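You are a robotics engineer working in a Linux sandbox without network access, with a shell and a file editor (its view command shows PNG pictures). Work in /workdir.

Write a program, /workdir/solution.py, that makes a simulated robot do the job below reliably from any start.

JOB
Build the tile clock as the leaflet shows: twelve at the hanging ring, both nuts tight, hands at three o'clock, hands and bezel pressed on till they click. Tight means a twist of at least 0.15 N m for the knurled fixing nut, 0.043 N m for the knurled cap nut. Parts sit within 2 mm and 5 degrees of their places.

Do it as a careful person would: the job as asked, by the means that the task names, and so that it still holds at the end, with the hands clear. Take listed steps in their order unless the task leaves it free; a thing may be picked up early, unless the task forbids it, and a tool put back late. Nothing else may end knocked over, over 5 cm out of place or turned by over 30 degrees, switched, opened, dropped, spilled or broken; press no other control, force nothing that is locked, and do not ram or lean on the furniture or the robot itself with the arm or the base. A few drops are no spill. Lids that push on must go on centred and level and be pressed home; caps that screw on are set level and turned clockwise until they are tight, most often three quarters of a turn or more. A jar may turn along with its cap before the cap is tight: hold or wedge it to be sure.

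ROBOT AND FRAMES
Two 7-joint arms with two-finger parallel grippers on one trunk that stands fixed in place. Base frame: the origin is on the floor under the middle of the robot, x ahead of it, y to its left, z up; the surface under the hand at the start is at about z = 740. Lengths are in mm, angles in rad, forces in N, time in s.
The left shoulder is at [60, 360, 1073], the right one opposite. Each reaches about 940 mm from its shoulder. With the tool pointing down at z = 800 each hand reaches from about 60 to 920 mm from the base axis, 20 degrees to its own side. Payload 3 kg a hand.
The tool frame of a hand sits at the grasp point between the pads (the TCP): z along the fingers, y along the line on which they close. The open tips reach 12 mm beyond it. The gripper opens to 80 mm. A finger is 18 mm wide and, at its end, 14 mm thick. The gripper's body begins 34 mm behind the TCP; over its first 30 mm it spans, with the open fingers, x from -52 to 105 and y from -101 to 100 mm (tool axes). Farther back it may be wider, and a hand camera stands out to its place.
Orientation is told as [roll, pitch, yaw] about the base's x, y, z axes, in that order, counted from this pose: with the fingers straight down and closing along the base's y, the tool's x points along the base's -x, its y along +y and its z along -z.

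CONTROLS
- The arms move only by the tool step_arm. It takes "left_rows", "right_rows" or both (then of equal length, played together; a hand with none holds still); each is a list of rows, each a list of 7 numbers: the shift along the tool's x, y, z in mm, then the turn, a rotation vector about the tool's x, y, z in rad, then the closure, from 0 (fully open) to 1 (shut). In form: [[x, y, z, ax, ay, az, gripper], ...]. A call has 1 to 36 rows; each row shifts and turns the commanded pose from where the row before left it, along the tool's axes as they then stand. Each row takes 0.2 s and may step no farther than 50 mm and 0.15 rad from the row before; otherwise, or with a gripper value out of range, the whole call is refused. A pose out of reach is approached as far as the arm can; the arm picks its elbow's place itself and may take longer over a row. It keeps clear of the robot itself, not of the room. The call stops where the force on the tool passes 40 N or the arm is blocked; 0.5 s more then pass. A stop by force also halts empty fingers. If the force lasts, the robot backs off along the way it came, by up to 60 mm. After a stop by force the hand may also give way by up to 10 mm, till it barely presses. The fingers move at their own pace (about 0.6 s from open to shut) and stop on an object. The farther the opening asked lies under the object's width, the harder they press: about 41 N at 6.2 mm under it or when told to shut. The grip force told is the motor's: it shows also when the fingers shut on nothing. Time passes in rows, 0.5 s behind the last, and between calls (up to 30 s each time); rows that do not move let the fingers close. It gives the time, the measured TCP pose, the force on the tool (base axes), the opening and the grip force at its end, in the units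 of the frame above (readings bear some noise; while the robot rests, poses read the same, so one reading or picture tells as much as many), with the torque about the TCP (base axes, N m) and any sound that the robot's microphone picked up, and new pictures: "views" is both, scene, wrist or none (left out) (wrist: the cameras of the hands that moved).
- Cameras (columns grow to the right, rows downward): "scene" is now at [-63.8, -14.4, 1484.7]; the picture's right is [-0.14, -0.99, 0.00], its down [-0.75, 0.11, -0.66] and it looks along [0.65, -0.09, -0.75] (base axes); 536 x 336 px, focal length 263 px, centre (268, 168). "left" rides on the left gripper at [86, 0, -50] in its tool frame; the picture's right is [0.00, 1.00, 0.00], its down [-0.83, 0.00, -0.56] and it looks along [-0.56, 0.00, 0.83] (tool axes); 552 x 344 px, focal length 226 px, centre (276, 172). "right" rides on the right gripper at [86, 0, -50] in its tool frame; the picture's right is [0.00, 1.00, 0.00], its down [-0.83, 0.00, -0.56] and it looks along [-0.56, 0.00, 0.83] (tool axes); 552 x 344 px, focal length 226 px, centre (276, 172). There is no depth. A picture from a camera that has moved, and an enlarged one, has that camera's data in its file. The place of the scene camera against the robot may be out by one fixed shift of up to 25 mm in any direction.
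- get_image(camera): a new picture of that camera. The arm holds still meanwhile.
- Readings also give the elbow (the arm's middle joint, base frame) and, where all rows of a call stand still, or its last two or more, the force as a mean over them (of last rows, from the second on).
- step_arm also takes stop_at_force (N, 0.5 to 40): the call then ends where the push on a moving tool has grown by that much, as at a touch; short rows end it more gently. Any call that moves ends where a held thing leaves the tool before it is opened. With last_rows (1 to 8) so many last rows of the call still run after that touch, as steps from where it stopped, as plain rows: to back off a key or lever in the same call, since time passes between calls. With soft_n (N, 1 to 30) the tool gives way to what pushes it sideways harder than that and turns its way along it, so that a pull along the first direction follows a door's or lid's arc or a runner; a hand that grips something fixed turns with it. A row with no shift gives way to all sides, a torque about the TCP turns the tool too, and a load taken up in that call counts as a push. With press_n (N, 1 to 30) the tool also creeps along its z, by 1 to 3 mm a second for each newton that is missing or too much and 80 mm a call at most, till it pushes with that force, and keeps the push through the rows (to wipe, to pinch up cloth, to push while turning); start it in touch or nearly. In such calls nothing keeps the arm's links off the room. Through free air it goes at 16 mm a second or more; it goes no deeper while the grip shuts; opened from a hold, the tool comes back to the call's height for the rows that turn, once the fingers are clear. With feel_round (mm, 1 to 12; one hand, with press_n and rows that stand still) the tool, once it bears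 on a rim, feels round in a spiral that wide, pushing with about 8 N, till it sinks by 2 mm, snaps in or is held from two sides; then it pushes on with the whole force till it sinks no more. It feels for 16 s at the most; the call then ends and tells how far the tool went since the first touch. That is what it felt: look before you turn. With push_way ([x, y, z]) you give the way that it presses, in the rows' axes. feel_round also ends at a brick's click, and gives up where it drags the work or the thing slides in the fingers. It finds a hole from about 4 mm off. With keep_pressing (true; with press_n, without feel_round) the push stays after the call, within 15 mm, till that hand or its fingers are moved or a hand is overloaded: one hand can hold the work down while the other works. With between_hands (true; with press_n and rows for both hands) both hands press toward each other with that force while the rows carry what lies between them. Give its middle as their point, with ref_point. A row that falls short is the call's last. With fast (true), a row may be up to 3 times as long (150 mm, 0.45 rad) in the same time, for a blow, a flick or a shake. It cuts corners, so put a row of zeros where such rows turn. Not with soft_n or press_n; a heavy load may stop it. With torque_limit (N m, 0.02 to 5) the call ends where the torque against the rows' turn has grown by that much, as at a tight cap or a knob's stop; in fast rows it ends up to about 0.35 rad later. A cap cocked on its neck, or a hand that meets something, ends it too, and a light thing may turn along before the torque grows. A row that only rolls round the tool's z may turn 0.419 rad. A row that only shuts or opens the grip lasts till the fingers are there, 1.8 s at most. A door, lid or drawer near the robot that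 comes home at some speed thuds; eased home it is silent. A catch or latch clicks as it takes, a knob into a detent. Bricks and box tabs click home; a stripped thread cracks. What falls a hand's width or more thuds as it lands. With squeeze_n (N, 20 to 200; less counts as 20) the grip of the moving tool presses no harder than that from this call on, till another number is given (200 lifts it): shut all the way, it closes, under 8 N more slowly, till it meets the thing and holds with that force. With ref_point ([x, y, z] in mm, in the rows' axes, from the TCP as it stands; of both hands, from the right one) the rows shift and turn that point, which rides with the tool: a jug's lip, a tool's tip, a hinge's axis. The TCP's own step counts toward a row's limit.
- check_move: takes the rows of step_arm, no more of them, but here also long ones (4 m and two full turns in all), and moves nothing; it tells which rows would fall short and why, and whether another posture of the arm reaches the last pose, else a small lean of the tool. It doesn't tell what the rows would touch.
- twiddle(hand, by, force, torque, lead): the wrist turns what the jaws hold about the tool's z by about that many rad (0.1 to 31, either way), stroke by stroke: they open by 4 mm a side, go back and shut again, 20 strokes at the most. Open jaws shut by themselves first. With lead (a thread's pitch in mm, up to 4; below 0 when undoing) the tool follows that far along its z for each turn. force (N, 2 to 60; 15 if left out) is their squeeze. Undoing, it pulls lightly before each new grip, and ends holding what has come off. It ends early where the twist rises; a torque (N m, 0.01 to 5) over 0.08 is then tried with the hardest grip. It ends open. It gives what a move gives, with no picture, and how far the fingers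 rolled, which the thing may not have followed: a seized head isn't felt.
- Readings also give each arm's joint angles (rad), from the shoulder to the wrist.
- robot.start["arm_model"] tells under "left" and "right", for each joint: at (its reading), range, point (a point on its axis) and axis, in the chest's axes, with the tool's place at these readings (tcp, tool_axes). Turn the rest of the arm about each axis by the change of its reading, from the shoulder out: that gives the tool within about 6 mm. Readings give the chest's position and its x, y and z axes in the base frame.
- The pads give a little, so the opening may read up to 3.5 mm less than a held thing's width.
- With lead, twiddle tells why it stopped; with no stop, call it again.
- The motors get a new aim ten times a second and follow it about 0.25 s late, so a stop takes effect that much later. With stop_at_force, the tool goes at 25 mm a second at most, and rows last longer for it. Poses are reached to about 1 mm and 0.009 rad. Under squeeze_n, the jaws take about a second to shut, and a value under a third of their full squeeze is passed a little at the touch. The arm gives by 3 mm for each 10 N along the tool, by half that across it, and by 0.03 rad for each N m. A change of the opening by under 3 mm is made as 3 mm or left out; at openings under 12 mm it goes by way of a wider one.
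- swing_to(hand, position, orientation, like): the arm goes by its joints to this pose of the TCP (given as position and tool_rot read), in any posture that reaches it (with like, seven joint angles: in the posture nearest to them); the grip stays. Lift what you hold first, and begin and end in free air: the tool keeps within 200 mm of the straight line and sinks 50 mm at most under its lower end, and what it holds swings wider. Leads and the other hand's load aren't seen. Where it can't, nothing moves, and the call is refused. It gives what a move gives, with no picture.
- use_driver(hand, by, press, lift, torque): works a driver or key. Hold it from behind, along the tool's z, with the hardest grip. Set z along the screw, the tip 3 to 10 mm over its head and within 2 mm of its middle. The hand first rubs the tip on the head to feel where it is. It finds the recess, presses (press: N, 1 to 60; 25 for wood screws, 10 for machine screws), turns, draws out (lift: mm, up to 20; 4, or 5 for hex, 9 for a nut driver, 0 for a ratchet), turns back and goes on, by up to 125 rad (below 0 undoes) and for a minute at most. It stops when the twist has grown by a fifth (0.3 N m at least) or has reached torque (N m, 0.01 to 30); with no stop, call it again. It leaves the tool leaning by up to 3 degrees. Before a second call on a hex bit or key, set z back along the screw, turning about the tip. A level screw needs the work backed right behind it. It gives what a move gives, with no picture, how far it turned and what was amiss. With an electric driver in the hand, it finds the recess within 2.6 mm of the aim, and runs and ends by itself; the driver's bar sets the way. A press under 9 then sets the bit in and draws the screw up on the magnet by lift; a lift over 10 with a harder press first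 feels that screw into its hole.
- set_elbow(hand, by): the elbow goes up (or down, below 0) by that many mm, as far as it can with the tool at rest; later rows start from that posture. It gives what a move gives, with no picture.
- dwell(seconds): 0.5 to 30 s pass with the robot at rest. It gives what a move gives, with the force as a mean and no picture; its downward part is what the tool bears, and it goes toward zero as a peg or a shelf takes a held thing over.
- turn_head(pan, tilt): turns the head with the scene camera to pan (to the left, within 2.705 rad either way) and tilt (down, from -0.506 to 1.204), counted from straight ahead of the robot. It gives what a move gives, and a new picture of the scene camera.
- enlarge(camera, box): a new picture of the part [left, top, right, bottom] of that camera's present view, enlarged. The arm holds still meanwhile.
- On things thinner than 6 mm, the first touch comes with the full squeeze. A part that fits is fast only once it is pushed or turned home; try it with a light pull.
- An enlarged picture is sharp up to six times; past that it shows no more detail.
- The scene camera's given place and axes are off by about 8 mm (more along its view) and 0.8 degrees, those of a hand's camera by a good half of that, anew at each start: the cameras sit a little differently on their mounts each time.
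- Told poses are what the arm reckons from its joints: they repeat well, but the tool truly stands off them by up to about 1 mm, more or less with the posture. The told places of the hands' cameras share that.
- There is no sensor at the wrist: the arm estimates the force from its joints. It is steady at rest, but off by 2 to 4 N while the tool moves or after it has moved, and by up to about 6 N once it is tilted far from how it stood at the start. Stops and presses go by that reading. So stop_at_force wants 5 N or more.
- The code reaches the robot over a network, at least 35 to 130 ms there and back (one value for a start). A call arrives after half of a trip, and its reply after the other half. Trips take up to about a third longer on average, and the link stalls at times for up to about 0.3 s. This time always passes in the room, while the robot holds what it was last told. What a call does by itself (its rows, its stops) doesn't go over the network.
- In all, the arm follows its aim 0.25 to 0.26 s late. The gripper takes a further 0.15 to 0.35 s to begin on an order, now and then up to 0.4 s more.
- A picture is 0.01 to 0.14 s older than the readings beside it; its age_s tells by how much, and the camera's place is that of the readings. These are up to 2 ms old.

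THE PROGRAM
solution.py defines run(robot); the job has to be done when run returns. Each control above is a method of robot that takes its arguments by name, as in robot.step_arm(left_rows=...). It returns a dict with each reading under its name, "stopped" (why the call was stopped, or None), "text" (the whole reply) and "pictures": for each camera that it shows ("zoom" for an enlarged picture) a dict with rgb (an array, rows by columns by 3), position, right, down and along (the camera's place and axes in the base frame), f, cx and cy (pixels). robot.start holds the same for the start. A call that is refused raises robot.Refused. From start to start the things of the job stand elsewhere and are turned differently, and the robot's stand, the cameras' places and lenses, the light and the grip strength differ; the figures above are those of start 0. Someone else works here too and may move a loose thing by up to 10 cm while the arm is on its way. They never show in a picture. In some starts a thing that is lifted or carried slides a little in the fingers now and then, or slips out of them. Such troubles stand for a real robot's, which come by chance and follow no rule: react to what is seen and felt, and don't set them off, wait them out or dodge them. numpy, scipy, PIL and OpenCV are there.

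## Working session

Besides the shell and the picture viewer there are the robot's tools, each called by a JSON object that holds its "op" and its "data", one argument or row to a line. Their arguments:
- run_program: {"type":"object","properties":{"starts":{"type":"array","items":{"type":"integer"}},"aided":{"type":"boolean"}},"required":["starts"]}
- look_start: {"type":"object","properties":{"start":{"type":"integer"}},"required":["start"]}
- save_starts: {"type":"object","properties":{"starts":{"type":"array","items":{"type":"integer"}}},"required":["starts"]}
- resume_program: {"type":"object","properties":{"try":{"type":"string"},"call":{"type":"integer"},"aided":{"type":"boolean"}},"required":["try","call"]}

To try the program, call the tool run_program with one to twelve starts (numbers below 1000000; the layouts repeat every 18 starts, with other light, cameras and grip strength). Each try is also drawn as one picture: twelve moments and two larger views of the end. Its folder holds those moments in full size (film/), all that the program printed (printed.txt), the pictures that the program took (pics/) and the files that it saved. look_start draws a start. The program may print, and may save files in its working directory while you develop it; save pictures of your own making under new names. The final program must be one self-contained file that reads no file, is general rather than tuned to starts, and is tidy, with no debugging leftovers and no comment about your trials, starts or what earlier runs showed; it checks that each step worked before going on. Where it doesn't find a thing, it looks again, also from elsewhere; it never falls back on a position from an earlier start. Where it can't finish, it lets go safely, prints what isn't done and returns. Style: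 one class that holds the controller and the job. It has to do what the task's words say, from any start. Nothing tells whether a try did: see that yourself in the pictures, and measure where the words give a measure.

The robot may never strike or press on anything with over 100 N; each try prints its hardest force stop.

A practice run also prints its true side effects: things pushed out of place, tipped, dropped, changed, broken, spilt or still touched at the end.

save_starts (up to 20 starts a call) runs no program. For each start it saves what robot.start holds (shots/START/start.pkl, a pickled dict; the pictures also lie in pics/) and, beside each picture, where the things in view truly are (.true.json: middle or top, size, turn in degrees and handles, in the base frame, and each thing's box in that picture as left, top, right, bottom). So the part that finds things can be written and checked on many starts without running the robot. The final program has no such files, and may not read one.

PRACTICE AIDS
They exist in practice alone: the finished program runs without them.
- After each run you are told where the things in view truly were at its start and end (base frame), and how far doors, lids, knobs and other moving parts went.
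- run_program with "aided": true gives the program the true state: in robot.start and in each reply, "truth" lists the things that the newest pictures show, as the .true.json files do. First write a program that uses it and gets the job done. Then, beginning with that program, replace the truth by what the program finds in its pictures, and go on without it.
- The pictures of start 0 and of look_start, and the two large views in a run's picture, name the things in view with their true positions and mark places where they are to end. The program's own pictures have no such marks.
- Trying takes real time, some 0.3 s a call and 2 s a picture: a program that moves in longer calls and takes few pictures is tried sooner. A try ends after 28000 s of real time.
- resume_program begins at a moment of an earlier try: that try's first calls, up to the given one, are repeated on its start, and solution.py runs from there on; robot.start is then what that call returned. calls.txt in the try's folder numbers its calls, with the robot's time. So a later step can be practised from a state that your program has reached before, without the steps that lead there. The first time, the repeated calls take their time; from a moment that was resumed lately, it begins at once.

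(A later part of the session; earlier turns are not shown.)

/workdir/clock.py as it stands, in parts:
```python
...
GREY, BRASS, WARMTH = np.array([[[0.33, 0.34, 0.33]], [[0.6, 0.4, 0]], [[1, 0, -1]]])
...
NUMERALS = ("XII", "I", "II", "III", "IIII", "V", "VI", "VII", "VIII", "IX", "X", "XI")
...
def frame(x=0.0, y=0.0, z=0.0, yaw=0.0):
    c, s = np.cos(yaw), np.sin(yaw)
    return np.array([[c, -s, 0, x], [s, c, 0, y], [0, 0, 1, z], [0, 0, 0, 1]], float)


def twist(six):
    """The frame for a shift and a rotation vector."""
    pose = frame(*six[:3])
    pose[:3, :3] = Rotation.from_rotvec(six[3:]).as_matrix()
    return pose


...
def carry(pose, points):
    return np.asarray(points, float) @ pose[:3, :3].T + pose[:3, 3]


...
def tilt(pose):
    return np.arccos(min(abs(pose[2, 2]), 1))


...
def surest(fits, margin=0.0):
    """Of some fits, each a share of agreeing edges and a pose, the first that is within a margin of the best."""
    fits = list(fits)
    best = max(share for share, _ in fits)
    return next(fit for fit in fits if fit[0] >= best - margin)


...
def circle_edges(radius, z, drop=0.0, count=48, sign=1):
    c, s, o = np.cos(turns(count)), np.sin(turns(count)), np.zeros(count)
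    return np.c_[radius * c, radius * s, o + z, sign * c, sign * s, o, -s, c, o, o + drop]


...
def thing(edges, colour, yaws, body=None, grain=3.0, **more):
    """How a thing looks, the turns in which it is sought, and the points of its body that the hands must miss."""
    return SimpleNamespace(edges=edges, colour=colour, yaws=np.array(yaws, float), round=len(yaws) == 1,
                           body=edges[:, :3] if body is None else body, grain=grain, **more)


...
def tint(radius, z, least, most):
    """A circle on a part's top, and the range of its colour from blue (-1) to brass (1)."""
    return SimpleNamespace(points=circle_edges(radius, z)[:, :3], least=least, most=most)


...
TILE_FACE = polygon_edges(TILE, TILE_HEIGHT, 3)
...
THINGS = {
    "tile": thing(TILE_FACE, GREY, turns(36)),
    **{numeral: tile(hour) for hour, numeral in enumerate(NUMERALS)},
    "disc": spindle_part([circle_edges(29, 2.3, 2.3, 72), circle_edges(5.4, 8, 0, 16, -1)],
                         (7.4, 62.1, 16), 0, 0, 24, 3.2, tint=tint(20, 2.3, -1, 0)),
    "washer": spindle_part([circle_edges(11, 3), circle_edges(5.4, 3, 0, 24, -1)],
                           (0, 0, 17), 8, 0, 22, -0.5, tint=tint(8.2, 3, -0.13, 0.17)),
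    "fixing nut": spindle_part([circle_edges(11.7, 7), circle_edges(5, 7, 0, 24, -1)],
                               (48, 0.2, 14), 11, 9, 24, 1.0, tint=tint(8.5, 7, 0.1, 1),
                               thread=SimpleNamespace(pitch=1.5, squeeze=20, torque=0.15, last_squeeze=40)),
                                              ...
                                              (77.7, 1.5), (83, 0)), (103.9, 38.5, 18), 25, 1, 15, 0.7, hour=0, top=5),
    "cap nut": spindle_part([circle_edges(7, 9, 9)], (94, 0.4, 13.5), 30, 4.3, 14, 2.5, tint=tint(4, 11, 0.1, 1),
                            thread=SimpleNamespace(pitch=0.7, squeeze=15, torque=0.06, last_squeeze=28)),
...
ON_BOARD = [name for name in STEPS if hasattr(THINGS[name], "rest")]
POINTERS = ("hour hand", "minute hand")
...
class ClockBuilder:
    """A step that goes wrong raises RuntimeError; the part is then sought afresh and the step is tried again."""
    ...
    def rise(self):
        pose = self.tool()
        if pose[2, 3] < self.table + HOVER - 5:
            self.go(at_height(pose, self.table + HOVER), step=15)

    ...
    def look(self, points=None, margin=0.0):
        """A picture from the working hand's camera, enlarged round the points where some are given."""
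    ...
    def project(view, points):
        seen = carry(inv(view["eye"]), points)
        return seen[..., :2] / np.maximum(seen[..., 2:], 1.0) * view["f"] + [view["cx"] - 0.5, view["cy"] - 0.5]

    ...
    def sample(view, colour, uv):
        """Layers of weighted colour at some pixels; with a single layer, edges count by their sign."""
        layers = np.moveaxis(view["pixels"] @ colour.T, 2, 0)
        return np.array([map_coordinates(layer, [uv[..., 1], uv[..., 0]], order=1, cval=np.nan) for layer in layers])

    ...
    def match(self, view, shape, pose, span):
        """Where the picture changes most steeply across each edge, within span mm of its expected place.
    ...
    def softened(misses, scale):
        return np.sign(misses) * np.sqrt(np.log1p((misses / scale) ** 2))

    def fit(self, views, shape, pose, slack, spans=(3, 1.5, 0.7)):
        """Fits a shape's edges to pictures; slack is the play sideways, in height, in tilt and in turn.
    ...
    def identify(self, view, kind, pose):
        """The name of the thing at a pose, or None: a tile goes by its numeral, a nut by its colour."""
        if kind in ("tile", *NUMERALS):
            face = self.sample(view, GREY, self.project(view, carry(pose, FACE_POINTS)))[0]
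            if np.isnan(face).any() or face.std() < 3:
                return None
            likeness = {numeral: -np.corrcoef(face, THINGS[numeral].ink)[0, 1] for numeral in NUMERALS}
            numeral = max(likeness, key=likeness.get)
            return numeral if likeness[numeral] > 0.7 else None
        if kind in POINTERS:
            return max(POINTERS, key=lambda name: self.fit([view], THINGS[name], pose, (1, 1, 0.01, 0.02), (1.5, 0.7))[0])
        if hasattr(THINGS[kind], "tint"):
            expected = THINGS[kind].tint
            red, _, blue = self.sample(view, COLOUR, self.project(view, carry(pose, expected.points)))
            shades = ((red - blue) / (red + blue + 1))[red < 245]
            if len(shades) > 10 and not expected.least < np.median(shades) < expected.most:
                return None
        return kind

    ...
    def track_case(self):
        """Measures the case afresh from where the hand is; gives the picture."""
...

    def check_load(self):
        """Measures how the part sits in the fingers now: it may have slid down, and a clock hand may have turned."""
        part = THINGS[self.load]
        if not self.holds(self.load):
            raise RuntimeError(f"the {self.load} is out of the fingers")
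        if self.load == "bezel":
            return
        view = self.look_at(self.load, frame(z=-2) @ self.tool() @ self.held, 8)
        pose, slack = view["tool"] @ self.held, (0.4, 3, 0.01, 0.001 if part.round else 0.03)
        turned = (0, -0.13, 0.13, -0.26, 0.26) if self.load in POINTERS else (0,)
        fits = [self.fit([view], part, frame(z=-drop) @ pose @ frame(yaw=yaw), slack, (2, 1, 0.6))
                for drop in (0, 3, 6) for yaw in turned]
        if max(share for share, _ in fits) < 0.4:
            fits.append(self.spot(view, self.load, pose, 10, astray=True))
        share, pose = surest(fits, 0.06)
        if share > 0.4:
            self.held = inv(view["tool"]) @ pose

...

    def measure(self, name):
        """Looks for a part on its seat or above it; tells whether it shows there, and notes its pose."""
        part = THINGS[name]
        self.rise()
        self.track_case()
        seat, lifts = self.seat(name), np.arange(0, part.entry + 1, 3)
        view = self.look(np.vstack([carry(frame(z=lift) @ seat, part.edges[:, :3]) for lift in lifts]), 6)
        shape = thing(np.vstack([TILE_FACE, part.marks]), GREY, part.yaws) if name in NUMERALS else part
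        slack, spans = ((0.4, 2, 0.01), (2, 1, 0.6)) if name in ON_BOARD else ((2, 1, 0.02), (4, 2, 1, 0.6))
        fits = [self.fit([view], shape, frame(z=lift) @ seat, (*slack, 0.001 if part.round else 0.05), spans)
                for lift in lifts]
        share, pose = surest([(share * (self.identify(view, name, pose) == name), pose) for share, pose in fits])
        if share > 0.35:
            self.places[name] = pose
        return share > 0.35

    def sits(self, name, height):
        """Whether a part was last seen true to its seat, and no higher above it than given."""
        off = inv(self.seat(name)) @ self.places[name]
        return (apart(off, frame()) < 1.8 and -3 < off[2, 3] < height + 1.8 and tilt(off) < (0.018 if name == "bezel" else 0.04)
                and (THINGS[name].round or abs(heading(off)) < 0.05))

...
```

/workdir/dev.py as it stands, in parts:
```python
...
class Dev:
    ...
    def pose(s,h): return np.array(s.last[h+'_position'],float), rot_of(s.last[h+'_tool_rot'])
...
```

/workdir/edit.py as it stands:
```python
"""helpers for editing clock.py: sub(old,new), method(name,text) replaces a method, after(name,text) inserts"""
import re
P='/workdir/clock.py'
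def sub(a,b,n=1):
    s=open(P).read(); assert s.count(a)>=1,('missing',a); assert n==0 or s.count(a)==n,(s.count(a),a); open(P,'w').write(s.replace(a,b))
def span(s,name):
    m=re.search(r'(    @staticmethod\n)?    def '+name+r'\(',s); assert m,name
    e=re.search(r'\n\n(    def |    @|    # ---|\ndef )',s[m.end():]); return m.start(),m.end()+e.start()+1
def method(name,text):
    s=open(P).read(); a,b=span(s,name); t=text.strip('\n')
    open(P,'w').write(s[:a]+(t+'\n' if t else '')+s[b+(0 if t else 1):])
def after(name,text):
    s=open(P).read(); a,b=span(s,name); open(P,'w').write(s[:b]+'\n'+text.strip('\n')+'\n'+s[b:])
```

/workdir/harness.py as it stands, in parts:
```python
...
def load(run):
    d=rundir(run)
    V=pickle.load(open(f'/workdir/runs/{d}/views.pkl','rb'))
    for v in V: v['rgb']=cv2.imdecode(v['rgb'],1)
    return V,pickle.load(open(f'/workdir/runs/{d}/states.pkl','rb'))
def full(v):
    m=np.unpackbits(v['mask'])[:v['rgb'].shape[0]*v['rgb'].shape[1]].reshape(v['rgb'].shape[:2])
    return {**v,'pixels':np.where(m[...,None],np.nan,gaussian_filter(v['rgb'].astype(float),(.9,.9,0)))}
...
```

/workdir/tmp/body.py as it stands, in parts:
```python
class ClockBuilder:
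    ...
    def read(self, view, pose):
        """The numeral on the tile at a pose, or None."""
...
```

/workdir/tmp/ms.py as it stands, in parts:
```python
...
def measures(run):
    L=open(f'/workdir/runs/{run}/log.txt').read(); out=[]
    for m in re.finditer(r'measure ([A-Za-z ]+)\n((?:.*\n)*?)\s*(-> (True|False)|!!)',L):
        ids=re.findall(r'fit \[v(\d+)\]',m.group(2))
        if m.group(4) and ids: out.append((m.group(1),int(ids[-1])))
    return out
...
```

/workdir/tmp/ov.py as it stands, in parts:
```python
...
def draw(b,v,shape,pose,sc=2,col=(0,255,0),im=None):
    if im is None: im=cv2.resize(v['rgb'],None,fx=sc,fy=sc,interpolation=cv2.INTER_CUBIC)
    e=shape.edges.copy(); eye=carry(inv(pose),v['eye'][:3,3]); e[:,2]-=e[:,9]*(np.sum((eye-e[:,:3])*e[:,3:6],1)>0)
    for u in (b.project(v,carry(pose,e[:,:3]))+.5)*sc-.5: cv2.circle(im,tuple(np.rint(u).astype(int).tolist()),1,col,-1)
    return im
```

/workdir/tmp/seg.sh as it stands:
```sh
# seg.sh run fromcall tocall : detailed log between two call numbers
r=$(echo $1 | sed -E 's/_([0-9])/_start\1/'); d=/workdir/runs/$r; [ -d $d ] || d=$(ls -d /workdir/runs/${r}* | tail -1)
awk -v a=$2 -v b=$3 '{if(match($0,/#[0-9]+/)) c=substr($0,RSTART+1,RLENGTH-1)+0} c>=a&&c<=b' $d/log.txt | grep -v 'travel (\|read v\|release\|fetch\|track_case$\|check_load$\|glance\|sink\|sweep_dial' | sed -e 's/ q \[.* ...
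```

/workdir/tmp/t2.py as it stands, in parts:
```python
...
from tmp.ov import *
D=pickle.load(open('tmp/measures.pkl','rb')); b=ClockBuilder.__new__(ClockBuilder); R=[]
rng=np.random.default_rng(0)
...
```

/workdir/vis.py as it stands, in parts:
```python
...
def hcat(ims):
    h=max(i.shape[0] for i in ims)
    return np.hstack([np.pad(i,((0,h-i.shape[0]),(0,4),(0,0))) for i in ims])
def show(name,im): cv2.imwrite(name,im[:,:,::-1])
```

```bash
cd /workdir; ls runs | tail -15
```

```text
043_start4
044_start4
045_start4
046_start10
046_start11
046_start12
046_start13
046_start14
046_start15
046_start16
046_start17
046_start2
046_start7
046_start8
046_start9
```

```bash
cd /workdir && cat > tmp/t1.py <<'E'
import sys; sys.path.insert(0,'/workdir')
from tmp.ov import *
D=pickle.load(open('tmp/measures.pkl','rb'))
b=ClockBuilder.__new__(ClockBuilder)
S=[]
for run,name,v,case in D:
    if name not in('disc','washer','fixing nut'): continue
    v=full({**v,'rgb':cv2.imdecode(v['rgb'],1)})
    z={'disc':8,'washer':11,'fixing nut':18}[name]
    if name=='fixing nut': continue
    pts=carry(case,circle_edges(8.2,z)[:,:3])
    r,g,bl=b.sample(v,COLOUR,b.project(v,pts))
    sh=((r-bl)/(r+bl+1))[r<245]
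    print(run[:3]+run[9:],name[:4],len(sh),'%.2f'%np.nanmedian(sh) if len(sh) else '-',np.nanmedian([r,g,bl],axis=1).round(),end=' | ')
    if name=='washer': print(); S.append(cv2.putText(cv2.resize(v['rgb'],(276,172)),run[:3]+run[9:],(3,14),0,.5,(0,255,0),1))
while len(S)%5: S.append(S[0]*0)
show('tmp/a.png',np.vstack([hcat(S[i:i+5]) for i in range(0,len(S),5)]))
E
python3 tmp/t1.py
```

```text
0403 disc 48 -0.02 [127. 129. 132.] | 0403 wash 48 0.10 [152. 136. 114.] | 
0404 disc 48 -0.01 [135. 131. 141.] | 0404 wash 30 0.10 [244. 236. 234.] | 
0405 disc 48 0.05 [143. 135. 137.] | 0405 wash 18 0.19 [254. 254. 244.] | 
0405 wash 48 0.15 [143. 117.  99.] | 
0406 disc 48 0.01 [103.  98. 101.] | 04610 disc 48 -0.04 [ 92.  91. 103.] | 04610 wash 18 0.13 [255. 249. 248.] | 
04610 wash 48 0.01 [160. 156. 153.] | 
04611 disc 48 -0.04 [163. 164. 177.] | 04611 wash 17 0.12 [254. 254. 254.] | 
04612 disc 48 -0.01 [143. 141. 147.] | 04612 wash 48 0.03 [226. 221. 212.] | 
04613 disc 48 -0.05 [131. 133. 153.] | 04613 wash 19 0.11 [247. 243. 239.] | 
04614 disc 48 -0.00 [132. 134. 146.] | 04614 wash 48 0.02 [227. 224. 220.] | 
0467 disc 48 -0.06 [ 90.  93. 108.] | 0467 wash 48 -0.01 [233. 236. 236.] | 
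0468 disc 48 -0.01 [116. 114. 126.] | 0468 wash 19 0.14 [246. 243. 237.] | 
0469 disc 48 -0.03 [114. 115. 123.] | 0469 wash 31 0.05 [239. 237. 233.] | 
```

View /workdir/tmp/a.png

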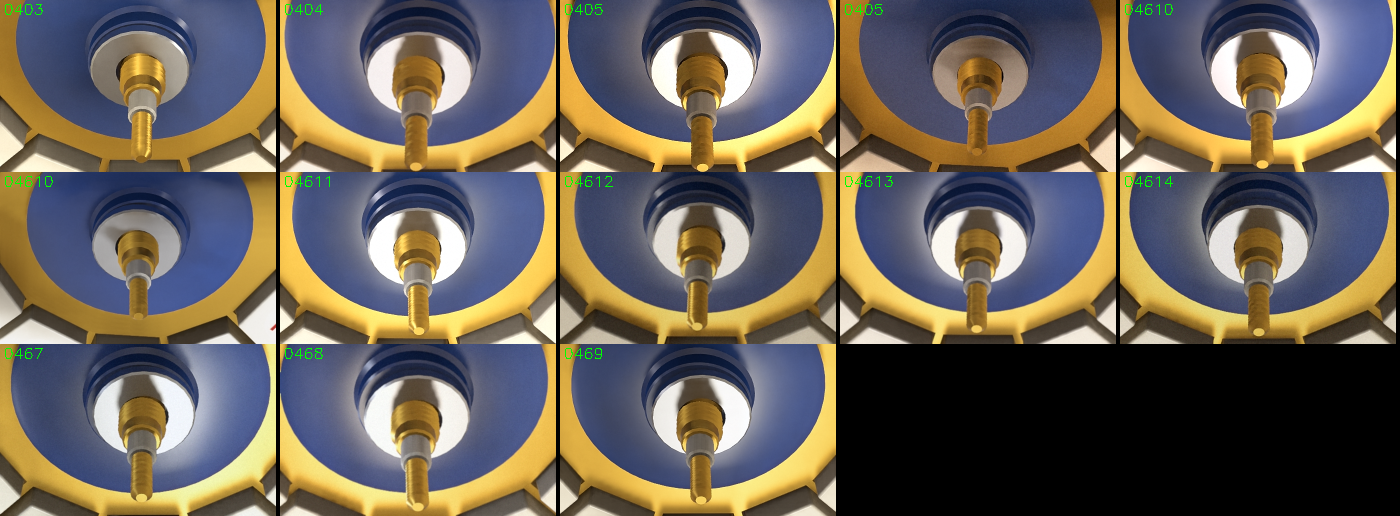

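```bash
cd /workdir && cat > tmp/t2.py <<'E'
import sys,re,glob; sys.path.insert(0,'/workdir')
from tmp.ov import *
out={}; S2=[]
for d in sorted(glob.glob('runs/04[06]*')):
    run=os.path.basename(d); V,S=load(run)
    L=open(d+'/log.txt').read()
    seen=set()
    for m in re.finditer(r'fit \[v(\d+)\] (washer|fixing nut|cap nut|disc) ([\d.]+) \(([-\d.]+) ([-\d.]+) ([-\d.]+)\|',L):
        i=int(m.group(1)); name=m.group(2)
        if float(m.group(3))<0.55 or (i,name) in seen: continue
        seen.add((i,name)); v=full(V[i]); pose=frame(*map(float,m.group(4,5,6)))
        b=ClockBuilder.__new__(ClockBuilder)
        r,g,bl=b.sample(v,COLOUR,b.project(v,carry(pose,THINGS[name].tint.points)))
        sh=((r-bl)/(r+bl+1)); ok=~np.isnan(sh)
        out.setdefault(name,[]).append((np.median(sh[ok]) if ok.any() else 9,(r<245).sum(),np.median(sh[r<245]) if (r<245).any() else 9))
        if name=='disc' and pose[2,3]<766 and pose[2,3]>762 and len(S2)<5: S2.append(cv2.resize(v['rgb'],(276,172)))
for n,a in out.items():
    a=np.array(a); print(n,len(a),'all',np.percentile(a[:,0],[0,5,25,50,75,95,100]),'unsat n',np.percentile(a[:,1],[0,5,25,50]),'unsat>30',np.percentile(a[a[:,1]>30,2],[0,5,50,95,100]))
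show('tmp/a.png',hcat(S2))
E
python3 tmp/t2.py
```

```text
disc 36 all [-0.51 -0.48 -0.38 -0.24 -0.22 -0.19 -0.14] unsat n [23. 23. 25. 48.] unsat>30 [-0.27 -0.26 -0.22 -0.18 -0.14]
washer 60 all [-0.01  0.    0.01  0.05  0.08  0.11  0.14] unsat n [ 0.   0.  35.  40.5] unsat>30 [-0.01  0.01  0.06  0.11  0.14]
fixing nut 48 all [0.09 0.23 0.4  0.56 0.59 0.62 0.62] unsat n [ 0.   0.  45.5 48. ] unsat>30 [0.28 0.34 0.57 0.62 0.62]
cap nut 29 all [0.45 0.47 0.51 0.55 0.58 0.6  0.61] unsat n [29.  40.4 48.  48. ] unsat>30 [0.46 0.5  0.55 0.6  0.61]
```

View /workdir/tmp/a.png

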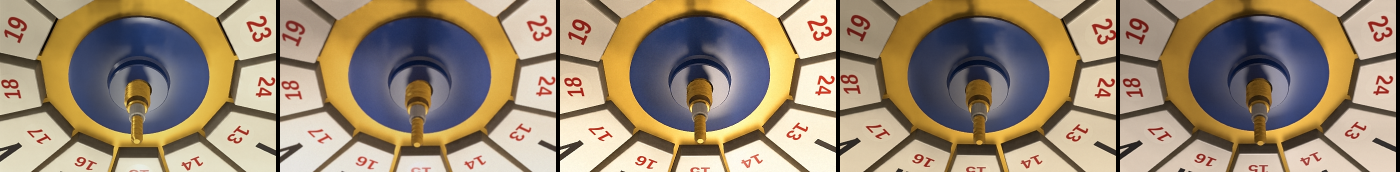

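```bash
cd /workdir && cat > tmp/e.py <<'E'
import sys; sys.path.insert(0,'/workdir')
from edit import *
sub("tint=tint(8.2, 3, -0.13, 0.17)","tint=tint(8.2, 3, -0.13, 0.22)")
sub("tint=tint(8.5, 7, 0.1, 1)","tint=tint(8.5, 7, 0.2, 1)")
sub("tint=tint(4, 11, 0.1, 1)","tint=tint(4, 11, 0.2, 1)")
sub("if len(shades) > 10 and","if len(shades) > 30 and")
method('measure','''
    def measure(self, name):
        """Looks for a part on its seat or above it; tells whether it shows there, and notes its pose."""
        part = THINGS[name]
        self.rise()
        self.track_case()
        seat = self.seat(name)
        view = self.look(np.vstack([carry(frame(z=lift) @ seat, part.edges[:, :3]) for lift in (0, part.entry)]), 6)
        share, pose = self.fit_on_seat(view, name, seat)
        if share > 0.35:
            self.places[name] = pose
        return share > 0.35
''')
after('check_load','''
    def fit_on_seat(self, view, name, seat):
        """Fits a part on or over its seat. One picture tells a tile's height poorly, so a level one is tried seated too."""
        part = THINGS[name]
        shape = thing(np.vstack([TILE_FACE, part.marks]), GREY, part.yaws) if name in NUMERALS else part
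        slack, spans = ((0.4, 2, 0.01), (2, 1, 0.6)) if name in ON_BOARD else ((2, 1, 0.02), (4, 2, 1, 0.6))
        fits = [self.fit([view], shape, frame(z=lift) @ seat, (*slack, 0.001 if part.round else 0.05), spans)
                for lift in np.arange(0, part.entry + 1, 3)]
        share, pose = surest((share * (name in POINTERS or self.identify(view, name, pose) == name), pose)
                             for share, pose in fits)
        if name in NUMERALS and share and tilt(pose) < 0.035:
            return surest([self.fit([view], shape, seat, (1, 0.1, 0.002, 0.03), (2, 1, 0.6)), (share, pose)], 0.2)
        return share, pose
''')
E
python3 tmp/e.py; cat > tmp/t3.py <<'E'
import sys; sys.path.insert(0,'/workdir')
from tmp.ov import *
from multiprocessing import Pool
D=pickle.load(open('tmp/measures.pkl','rb'))
def f(k):
    run,name,v,case=D[k]
    v=full({**v,'rgb':cv2.imdecode(v['rgb'],1)})
    b=ClockBuilder.__new__(ClockBuilder); b.places={'case':case}
    share,pose=b.fit_on_seat(v,name,b.seat(name)); b.places[name]=pose
    ok=share>0.35 and b.sits(name,THINGS[name].catch)
    return run,name,v['id'],share,ok,p6(inv(b.seat(name))@pose)
R=Pool(2).map(f,range(len(D)))
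print(len(R))
for r in R:
    if not r[4]: print(r[0],r[1],r[2],'%.2f'%r[3],r[5])
E
time python3 tmp/t3.py
```

```text
373
040_start3 III 53 0.00 (-1.2 -2.3 -0.6|0.4|-0.1 0.2)
046_start10 bezel 189 0.94 (0.1 -2.5 2.0|-0.0|1.8 0.2)
046_start10 bezel 193 0.89 (-0.9 -2.8 2.7|-0.0|1.7 0.1)
046_start12 IX 77 0.98 (-0.7 0.3 1.8|-0.4|-0.4 0.6)
046_start12 bezel 199 0.93 (-0.1 -2.8 2.8|-0.0|0.6 0.5)
046_start12 bezel 203 0.96 (0.0 -2.3 3.4|-0.0|0.9 0.2)
046_start12 bezel 208 0.92 (0.9 -3.6 2.6|-0.0|1.3 0.8)
046_start12 bezel 212 0.94 (0.8 -3.3 2.8|-0.0|1.6 0.6)
046_start12 bezel 305 0.39 (0.6 -2.3 6.0|0.0|-0.6 2.4)
046_start16 III 96 0.99 (1.5 -1.8 2.2|0.2|-0.2 -1.2)
046_start2 III 59 0.51 (-2.1 -1.4 4.2|-7.0|0.2 0.0)
046_start7 IIII 90 1.00 (1.6 -0.3 2.3|-0.7|-0.5 -0.4)
046_start7 VII 114 1.00 (0.3 0.8 2.2|-0.2|0.1 -0.3)
046_start8 bezel 154 0.93 (-0.4 -3.3 3.0|-0.0|1.5 0.1)
046_start8 bezel 158 0.94 (-0.5 -3.4 3.0|0.0|1.6 -0.1)
046_start9 VI 78 0.99 (1.9 0.2 2.4|-0.5|0.1 -0.6)
046_start9 IX 99 0.98 (-0.9 0.7 1.8|-0.1|-0.4 0.6)
046_start9 bezel 195 0.94 (-1.4 -4.7 3.0|0.0|1.3 -0.1)
046_start9 bezel 199 0.87 (-1.5 -4.3 3.1|0.0|1.3 -0.0)
real	0m23.693s
user	0m44.440s
sys	0m1.205s
```

```bash
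cd /workdir && cat > tmp/t4.py <<'E'
import sys; sys.path.insert(0,'/workdir')
from tmp.ov import *
from multiprocessing import Pool
D=[d for d in pickle.load(open('tmp/measures.pkl','rb')) if d[1] in NUMERALS]
def fitb(self, views, shape, pose, slack, spans, bloom):
        slack = np.array(slack, float)[[0, 0, 1, 2, 2, 3]]
        change = np.zeros(7)
        for span in spans:
            pairs = [(view, self.match(view, shape, pose @ twist(change[:6] * slack), span)) for view in views]
            def misses(x):
                return np.concatenate([self.misses(view, pose @ twist(x[:6] * slack), matched)+x[6]*bloom for view, matched in pairs])
            weight = 4 / np.sqrt(16 + len(misses(change)))
            change = least_squares(lambda x: np.r_[weight * self.softened(misses(x), 0.05 + span / 8), x],change, max_nfev=15).x
        return pose @ twist(change[:6] * slack),change[6]*bloom
def f(k):
    run,name,v,case=D[k]
    v=full({**v,'rgb':cv2.imdecode(v['rgb'],1)})
    b=ClockBuilder.__new__(ClockBuilder); b.places={'case':case}
    part=THINGS[name]; seat=b.seat(name)
    shape = thing(np.vstack([TILE_FACE, part.marks]), GREY, part.yaws)
    o=[]
    for bl in (0,0.3):
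        p,x=fitb(b,[v],shape,seat,(2,1,0.02,0.05),(4,2,1,.6),bl); o+=[*u6(inv(seat)@p),x]
    return o
R=np.array(Pool(2).map(f,range(len(D))))
for c in (2,9,13): print(c,np.percentile(R[:,c],[0,1,5,25,50,75,95,99,100]))
for k in np.argsort(-R[:,2])[:10]: print(D[k][0],D[k][1],D[k][2]['id'],R[k,:3],R[k,7:10],R[k,13].round(2))
S=[]
b=ClockBuilder.__new__(ClockBuilder)
for k in np.argsort(-R[:,2])[1:5]:
    run,name,v,case=D[k]; v=full({**v,'rgb':cv2.imdecode(v['rgb'],1)}); part=THINGS[name]
    S.append(draw(b,v,thing(np.vstack([TILE_FACE, part.marks]), GREY, part.yaws),case@part.seat,1.3))
show('tmp/a.png',np.vstack([hcat(S[:2]),hcat(S[2:])]))
E
time python3 tmp/t4.py
```

```text
2 [-0.65 -0.41 -0.12  0.39  0.53  0.73  1.01  1.34  1.46]
9 [-0.61 -0.32 -0.09  0.33  0.49  0.68  0.97  1.25  1.33]
13 [-0.14 -0.04 -0.03 -0.    0.01  0.04  0.11  0.16  0.25]
046_start12 XI 168 [-1.35  0.1   1.46] [-1.24  0.1   1.33] 0.04
046_start9 VI 89 [ 0.54 -0.17  1.45] [ 0.37 -0.14  1.28] 0.11
046_start9 VI 78 [ 1.2  -0.24  1.37] [ 1.05 -0.18  1.25] 0.11
046_start10 XI 158 [-0.98  0.22  1.31] [-0.88  0.22  1.18] 0.03
046_start8 X 123 [-0.47  1.16  1.3 ] [-0.47  0.88  0.83] 0.13
046_start2 III 121 [-0.42 -0.22  1.15] [-0.44 -0.22  1.11] 0.03
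046_start14 IIII 167 [0.4  0.15 1.1 ] [0.43 0.05 1.19] 0.05
046_start7 IIII 90 [0.8  0.29 1.1 ] [0.82 0.16 1.25] 0.05
046_start9 VII 143 [ 0.04 -0.36  1.1 ] [ 0.03 -0.31  1.08] 0.09
046_start8 XI 129 [0.06 0.17 1.06] [0.06 0.18 1.03] 0.02
real	0m11.390s
user	0m20.782s
sys	0m0.737s
```

View /workdir/tmp/a.png

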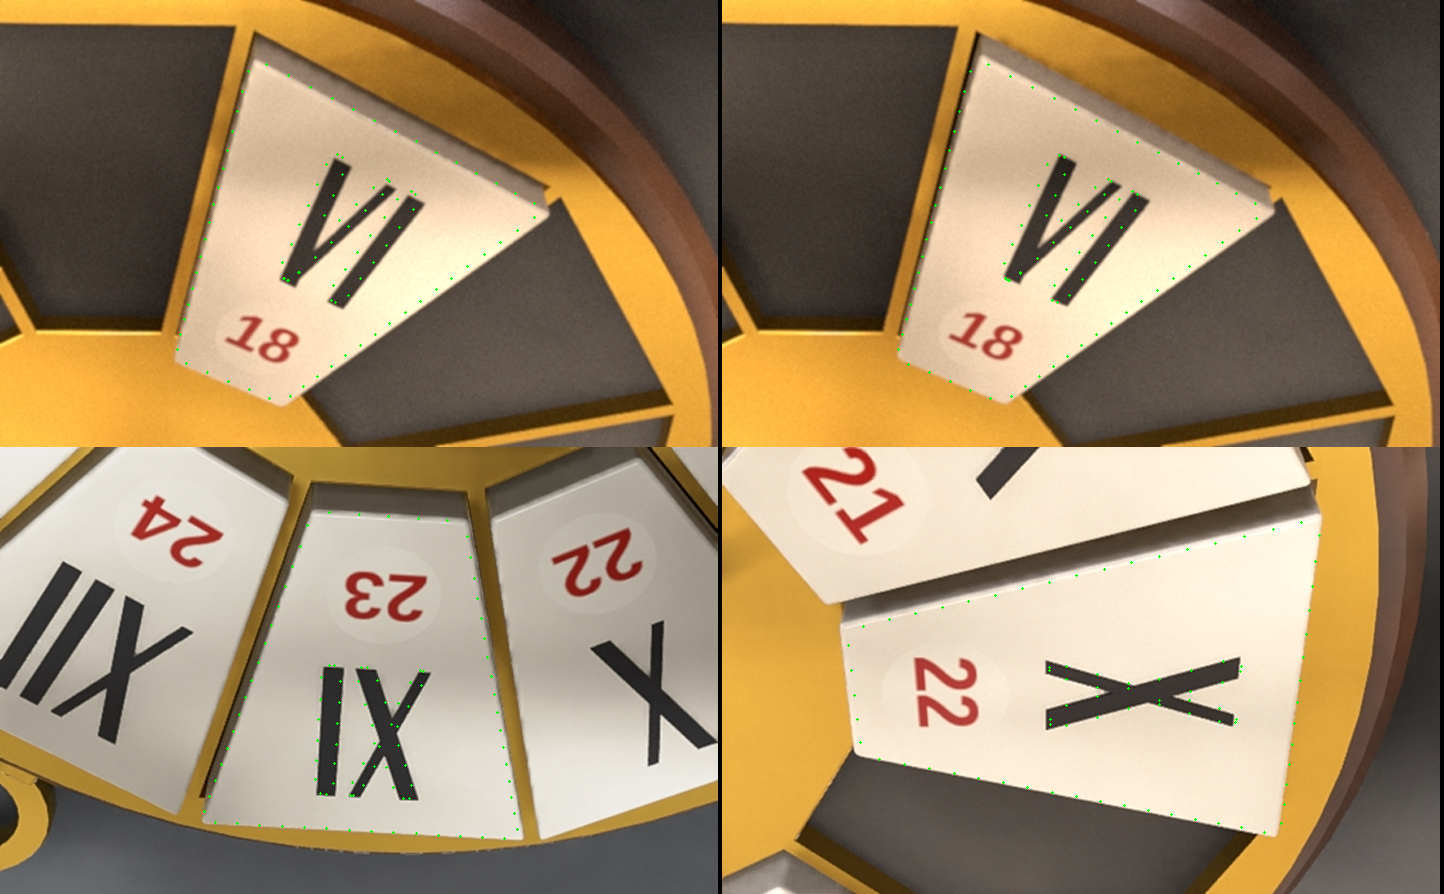

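```bash
cd /workdir && cat > tmp/e.py <<'E'
import sys; sys.path.insert(0,'/workdir')
from edit import *
method('fit_on_seat','''
    def fit_on_seat(self, view, name, seat):
        """The lowest good fit of a part on or over its seat."""
        part = THINGS[name]
        shape = thing(np.vstack([TILE_FACE, part.marks]), GREY, part.yaws) if name in NUMERALS else part
        slack, spans = ((0.4, 2, 0.01), (2, 1, 0.6)) if name in ON_BOARD else ((2, 1, 0.02), (4, 2, 1, 0.6))
        fits = [self.fit([view], shape, frame(z=lift) @ seat, (*slack, 0.001 if part.round else 0.05), spans)
                for lift in np.arange(0, part.entry + 1, 3)]
        return surest([(share * (name in POINTERS or self.identify(view, name, pose) == name), pose)
                       for share, pose in fits], 0.15 * (name in NUMERALS))
''')
E
python3 tmp/e.py; time python3 tmp/t3.py; bash tmp/seg.sh 046_2 200 300 | grep -n "III" | head -40
```

```text
373
040_start3 III 53 0.00 (-1.2 -2.3 -0.6|0.4|-0.1 0.2)
046_start10 XI 154 0.97 (-0.1 -0.9 1.9|0.3|-0.0 -0.1)
046_start10 bezel 189 0.94 (0.1 -2.5 2.0|-0.0|1.8 0.2)
046_start10 bezel 193 0.89 (-0.9 -2.8 2.7|-0.0|1.7 0.1)
046_start12 bezel 199 0.93 (-0.1 -2.8 2.8|-0.0|0.6 0.5)
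046_start12 bezel 203 0.96 (0.0 -2.3 3.4|-0.0|0.9 0.2)
046_start12 bezel 208 0.92 (0.9 -3.6 2.6|-0.0|1.3 0.8)
046_start12 bezel 212 0.94 (0.8 -3.3 2.8|-0.0|1.6 0.6)
046_start12 bezel 305 0.39 (0.6 -2.3 6.0|0.0|-0.6 2.4)
046_start14 III 56 0.98 (1.1 -1.6 2.2|-0.2|-0.2 -1.2)
046_start14 III 66 0.87 (0.8 -2.0 2.8|0.1|-0.6 -0.5)
046_start14 III 96 0.97 (0.1 -1.3 2.1|0.1|-0.1 -0.7)
046_start16 III 55 0.91 (0.8 -1.9 3.3|-0.1|-0.3 -0.4)
046_start16 III 96 0.99 (1.5 -1.8 2.2|0.2|-0.2 -1.2)
046_start2 III 59 0.51 (-2.1 -1.4 4.2|-7.0|0.2 0.0)
046_start2 III 69 0.99 (0.5 -1.2 2.1|-0.6|-0.3 -0.8)
046_start2 III 91 0.99 (0.4 -2.0 2.1|-0.0|-0.1 -0.9)
046_start2 III 101 1.00 (0.9 -1.1 2.3|-0.1|-0.3 -0.8)
046_start2 III 121 0.99 (0.1 -1.1 2.4|0.1|-0.1 -0.9)
046_start8 bezel 154 0.93 (-0.4 -3.3 3.0|-0.0|1.5 0.1)
046_start8 bezel 158 0.94 (-0.5 -3.4 3.0|0.0|1.6 -0.1)
046_start9 bezel 195 0.94 (-1.4 -4.7 3.0|0.0|1.3 -0.1)
046_start9 bezel 199 0.87 (-1.5 -4.3 3.1|0.0|1.3 -0.0)
5:fit [v74] III 0.71 (616.3 -84.2 763.0|-96.4|0.2 -0.3)
6:fit [v74] III 0.24 (616.2 -84.1 760.2|-96.2|0.3 -0.1)
7:fit [v74] III 0.22 (616.5 -84.5 757.0|-95.5|-0.5 0.2)
10:#206 t240 r358 R confirm III 0
11:#206 t240 r358 R measure III
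16:sits III False (0.1 -1.4 2.0|0.4|-0.2 -0.4)
17:!! confirm the III does not sit right (613.8 -85.4 839.3|-5.9|0.5 -0.8) [0.457, 0.531, 0.003, 1.97, -0.002, 0.623, 0.562] 
18:III: the III does not sit right
19:#209 t241 r361 R recover III
33:#216 t250 r372 R measure III
38:#218 t250 r374 R install III
39:sits III False (0.9 -1.6 2.2|0.2|-0.4 -0.7)
41:#218 t250 r374 R pick III (0.0 0.0 17.0|90.0|0.0 0.0)
42:fit [v81] III 0.90 (613.0 -84.9 762.3|-96.4|-0.5 -0.7)
43:fit [v81] III 0.90 (613.1 -84.9 762.2|-96.2|-0.1 -0.0)
44:identify v81 III
46:fit [v81 v82] III 0.79 (613.2 -84.9 762.0|-96.4|-0.6 -0.6)
47:fit [v81 v82] III 0.77 (613.3 -84.9 761.9|-96.3|-0.7 -0.5)
54:fit [v84] III 0.64 (615.3 -85.3 771.2|-96.8|-0.2 0.1)
55:fit [v84] III 0.26 (614.9 -85.3 768.7|-96.9|0.2 0.0)
56:fit [v84] III 0.17 (615.1 -85.2 765.4|-96.3|0.0 -0.1)
62:fit [v85] III 0.73 (616.1 -84.8 765.5|-96.4|0.3 0.1)
63:fit [v85] III 0.26 (615.7 -84.7 762.9|-96.7|0.2 0.0)
64:fit [v85] III 0.18 (615.9 -84.7 759.5|-95.9|-0.1 -0.3)
67:#238 t277 r415 R confirm III 0
68:#238 t277 r415 R measure III
73:sits III False (-0.5 -1.3 2.0|0.2|-0.1 -0.4)
74:!! confirm the III does not sit right (612.3 -85.8 839.9|-6.7|0.2 0.3) [0.456, 0.532, 0.005, 1.962, 0.005, 0.649, 0.572] 
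75:III: the III does not sit right
76:#241 t278 r419 R recover III
86:#248 t287 r431 R measure III
91:#250 t287 r433 R install III
92:sits III False (0.4 -2.0 2.1|-0.0|-0.1 -0.9)
94:#250 t287 r433 R pick III (0.0 0.0 17.0|90.0|0.0 0.0)
95:fit [v92] III 0.92 (613.1 -85.2 762.0|-97.0|-0.1 -0.9)
96:fit [v92] III 0.94 (613.1 -85.1 761.9|-96.6|-0.0 -0.0)
97:identify v92 III
99:fit [v92 v93] III 0.53 (613.4 -85.3 761.3|-96.6|0.0 -0.0)
100:fit [v92 v93] III 0.73 (614.3 -85.6 760.4|-96.7|0.1 -0.4)
107:fit [v95] III 0.86 (614.5 -85.9 771.8|-96.9|0.0 0.2)
real	0m20.465s
user	0m38.730s
sys	0m1.055s
```

```bash
cd /workdir && cat > tmp/t5.py <<'E'
import sys; sys.path.insert(0,'/workdir')
from tmp.ov import *
D=pickle.load(open('tmp/measures.pkl','rb'))
S=[]
for run,name,v,case in D:
    if (run,v['id']) not in [('046_start14',56),('046_start16',55),('046_start2',69),('046_start2',91),('046_start10',154),('046_start2',59),('040_start3',53)]: continue
    v=full({**v,'rgb':cv2.imdecode(v['rgb'],1)})
    b=ClockBuilder.__new__(ClockBuilder); b.places={'case':case}
    part=THINGS[name]; seat=b.seat(name)
    shape = thing(np.vstack([TILE_FACE, part.marks]), GREY, part.yaws)
    print(run,name,v['id'])
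    for spans in ((4,2,1,.6),(2,1,.6)):
        s,p=b.fit([v],shape,seat,(2,1,.02,.05),spans); print('  ',spans,'%.2f'%s,p6(inv(seat)@p),b.identify(v,name,p))
    S.append(draw(b,v,shape,seat,.9))
show('tmp/a.png',np.vstack([hcat(S[:3]),hcat(S[3:6])]))
E
time python3 tmp/t5.py
```

```text
040_start3 III 53
   (4, 2, 1, 0.6) 0.14 (-1.2 -2.3 -0.6|0.4|-0.1 0.2) None
   (2, 1, 0.6) 0.14 (-1.3 -2.3 -0.6|0.4|-0.1 0.2) None
046_start10 XI 154
   (4, 2, 1, 0.6) 0.81 (0.1 -0.0 0.8|0.4|0.3 0.1) XI
   (2, 1, 0.6) 0.81 (0.1 -0.0 0.8|0.4|0.3 0.1) XI
046_start14 III 56
   (4, 2, 1, 0.6) 0.77 (0.6 -0.4 0.7|0.5|0.2 -0.4) III
   (2, 1, 0.6) 0.77 (0.6 -0.4 0.7|0.5|0.2 -0.4) III
046_start16 III 55
   (4, 2, 1, 0.6) 0.75 (-0.0 -0.0 0.8|-0.2|0.3 -0.2) III
   (2, 1, 0.6) 0.75 (-0.0 -0.0 0.8|-0.2|0.3 -0.2) III
046_start2 III 59
   (4, 2, 1, 0.6) 0.35 (-3.2 0.8 0.7|-5.0|-0.2 0.4) III
   (2, 1, 0.6) 0.32 (-2.5 0.7 0.6|-4.7|-0.3 0.3) III
046_start2 III 69
   (4, 2, 1, 0.6) 0.82 (0.0 -0.3 0.8|-0.4|0.1 -0.2) III
   (2, 1, 0.6) 0.82 (0.0 -0.3 0.8|-0.3|0.0 -0.2) III
046_start2 III 91
   (4, 2, 1, 0.6) 0.82 (-0.2 -1.0 0.7|0.2|0.1 -0.2) III
   (2, 1, 0.6) 0.82 (-0.2 -1.0 0.7|0.2|0.1 -0.2) III
real	0m1.287s
user	0m1.348s
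sys	0m0.141s
```

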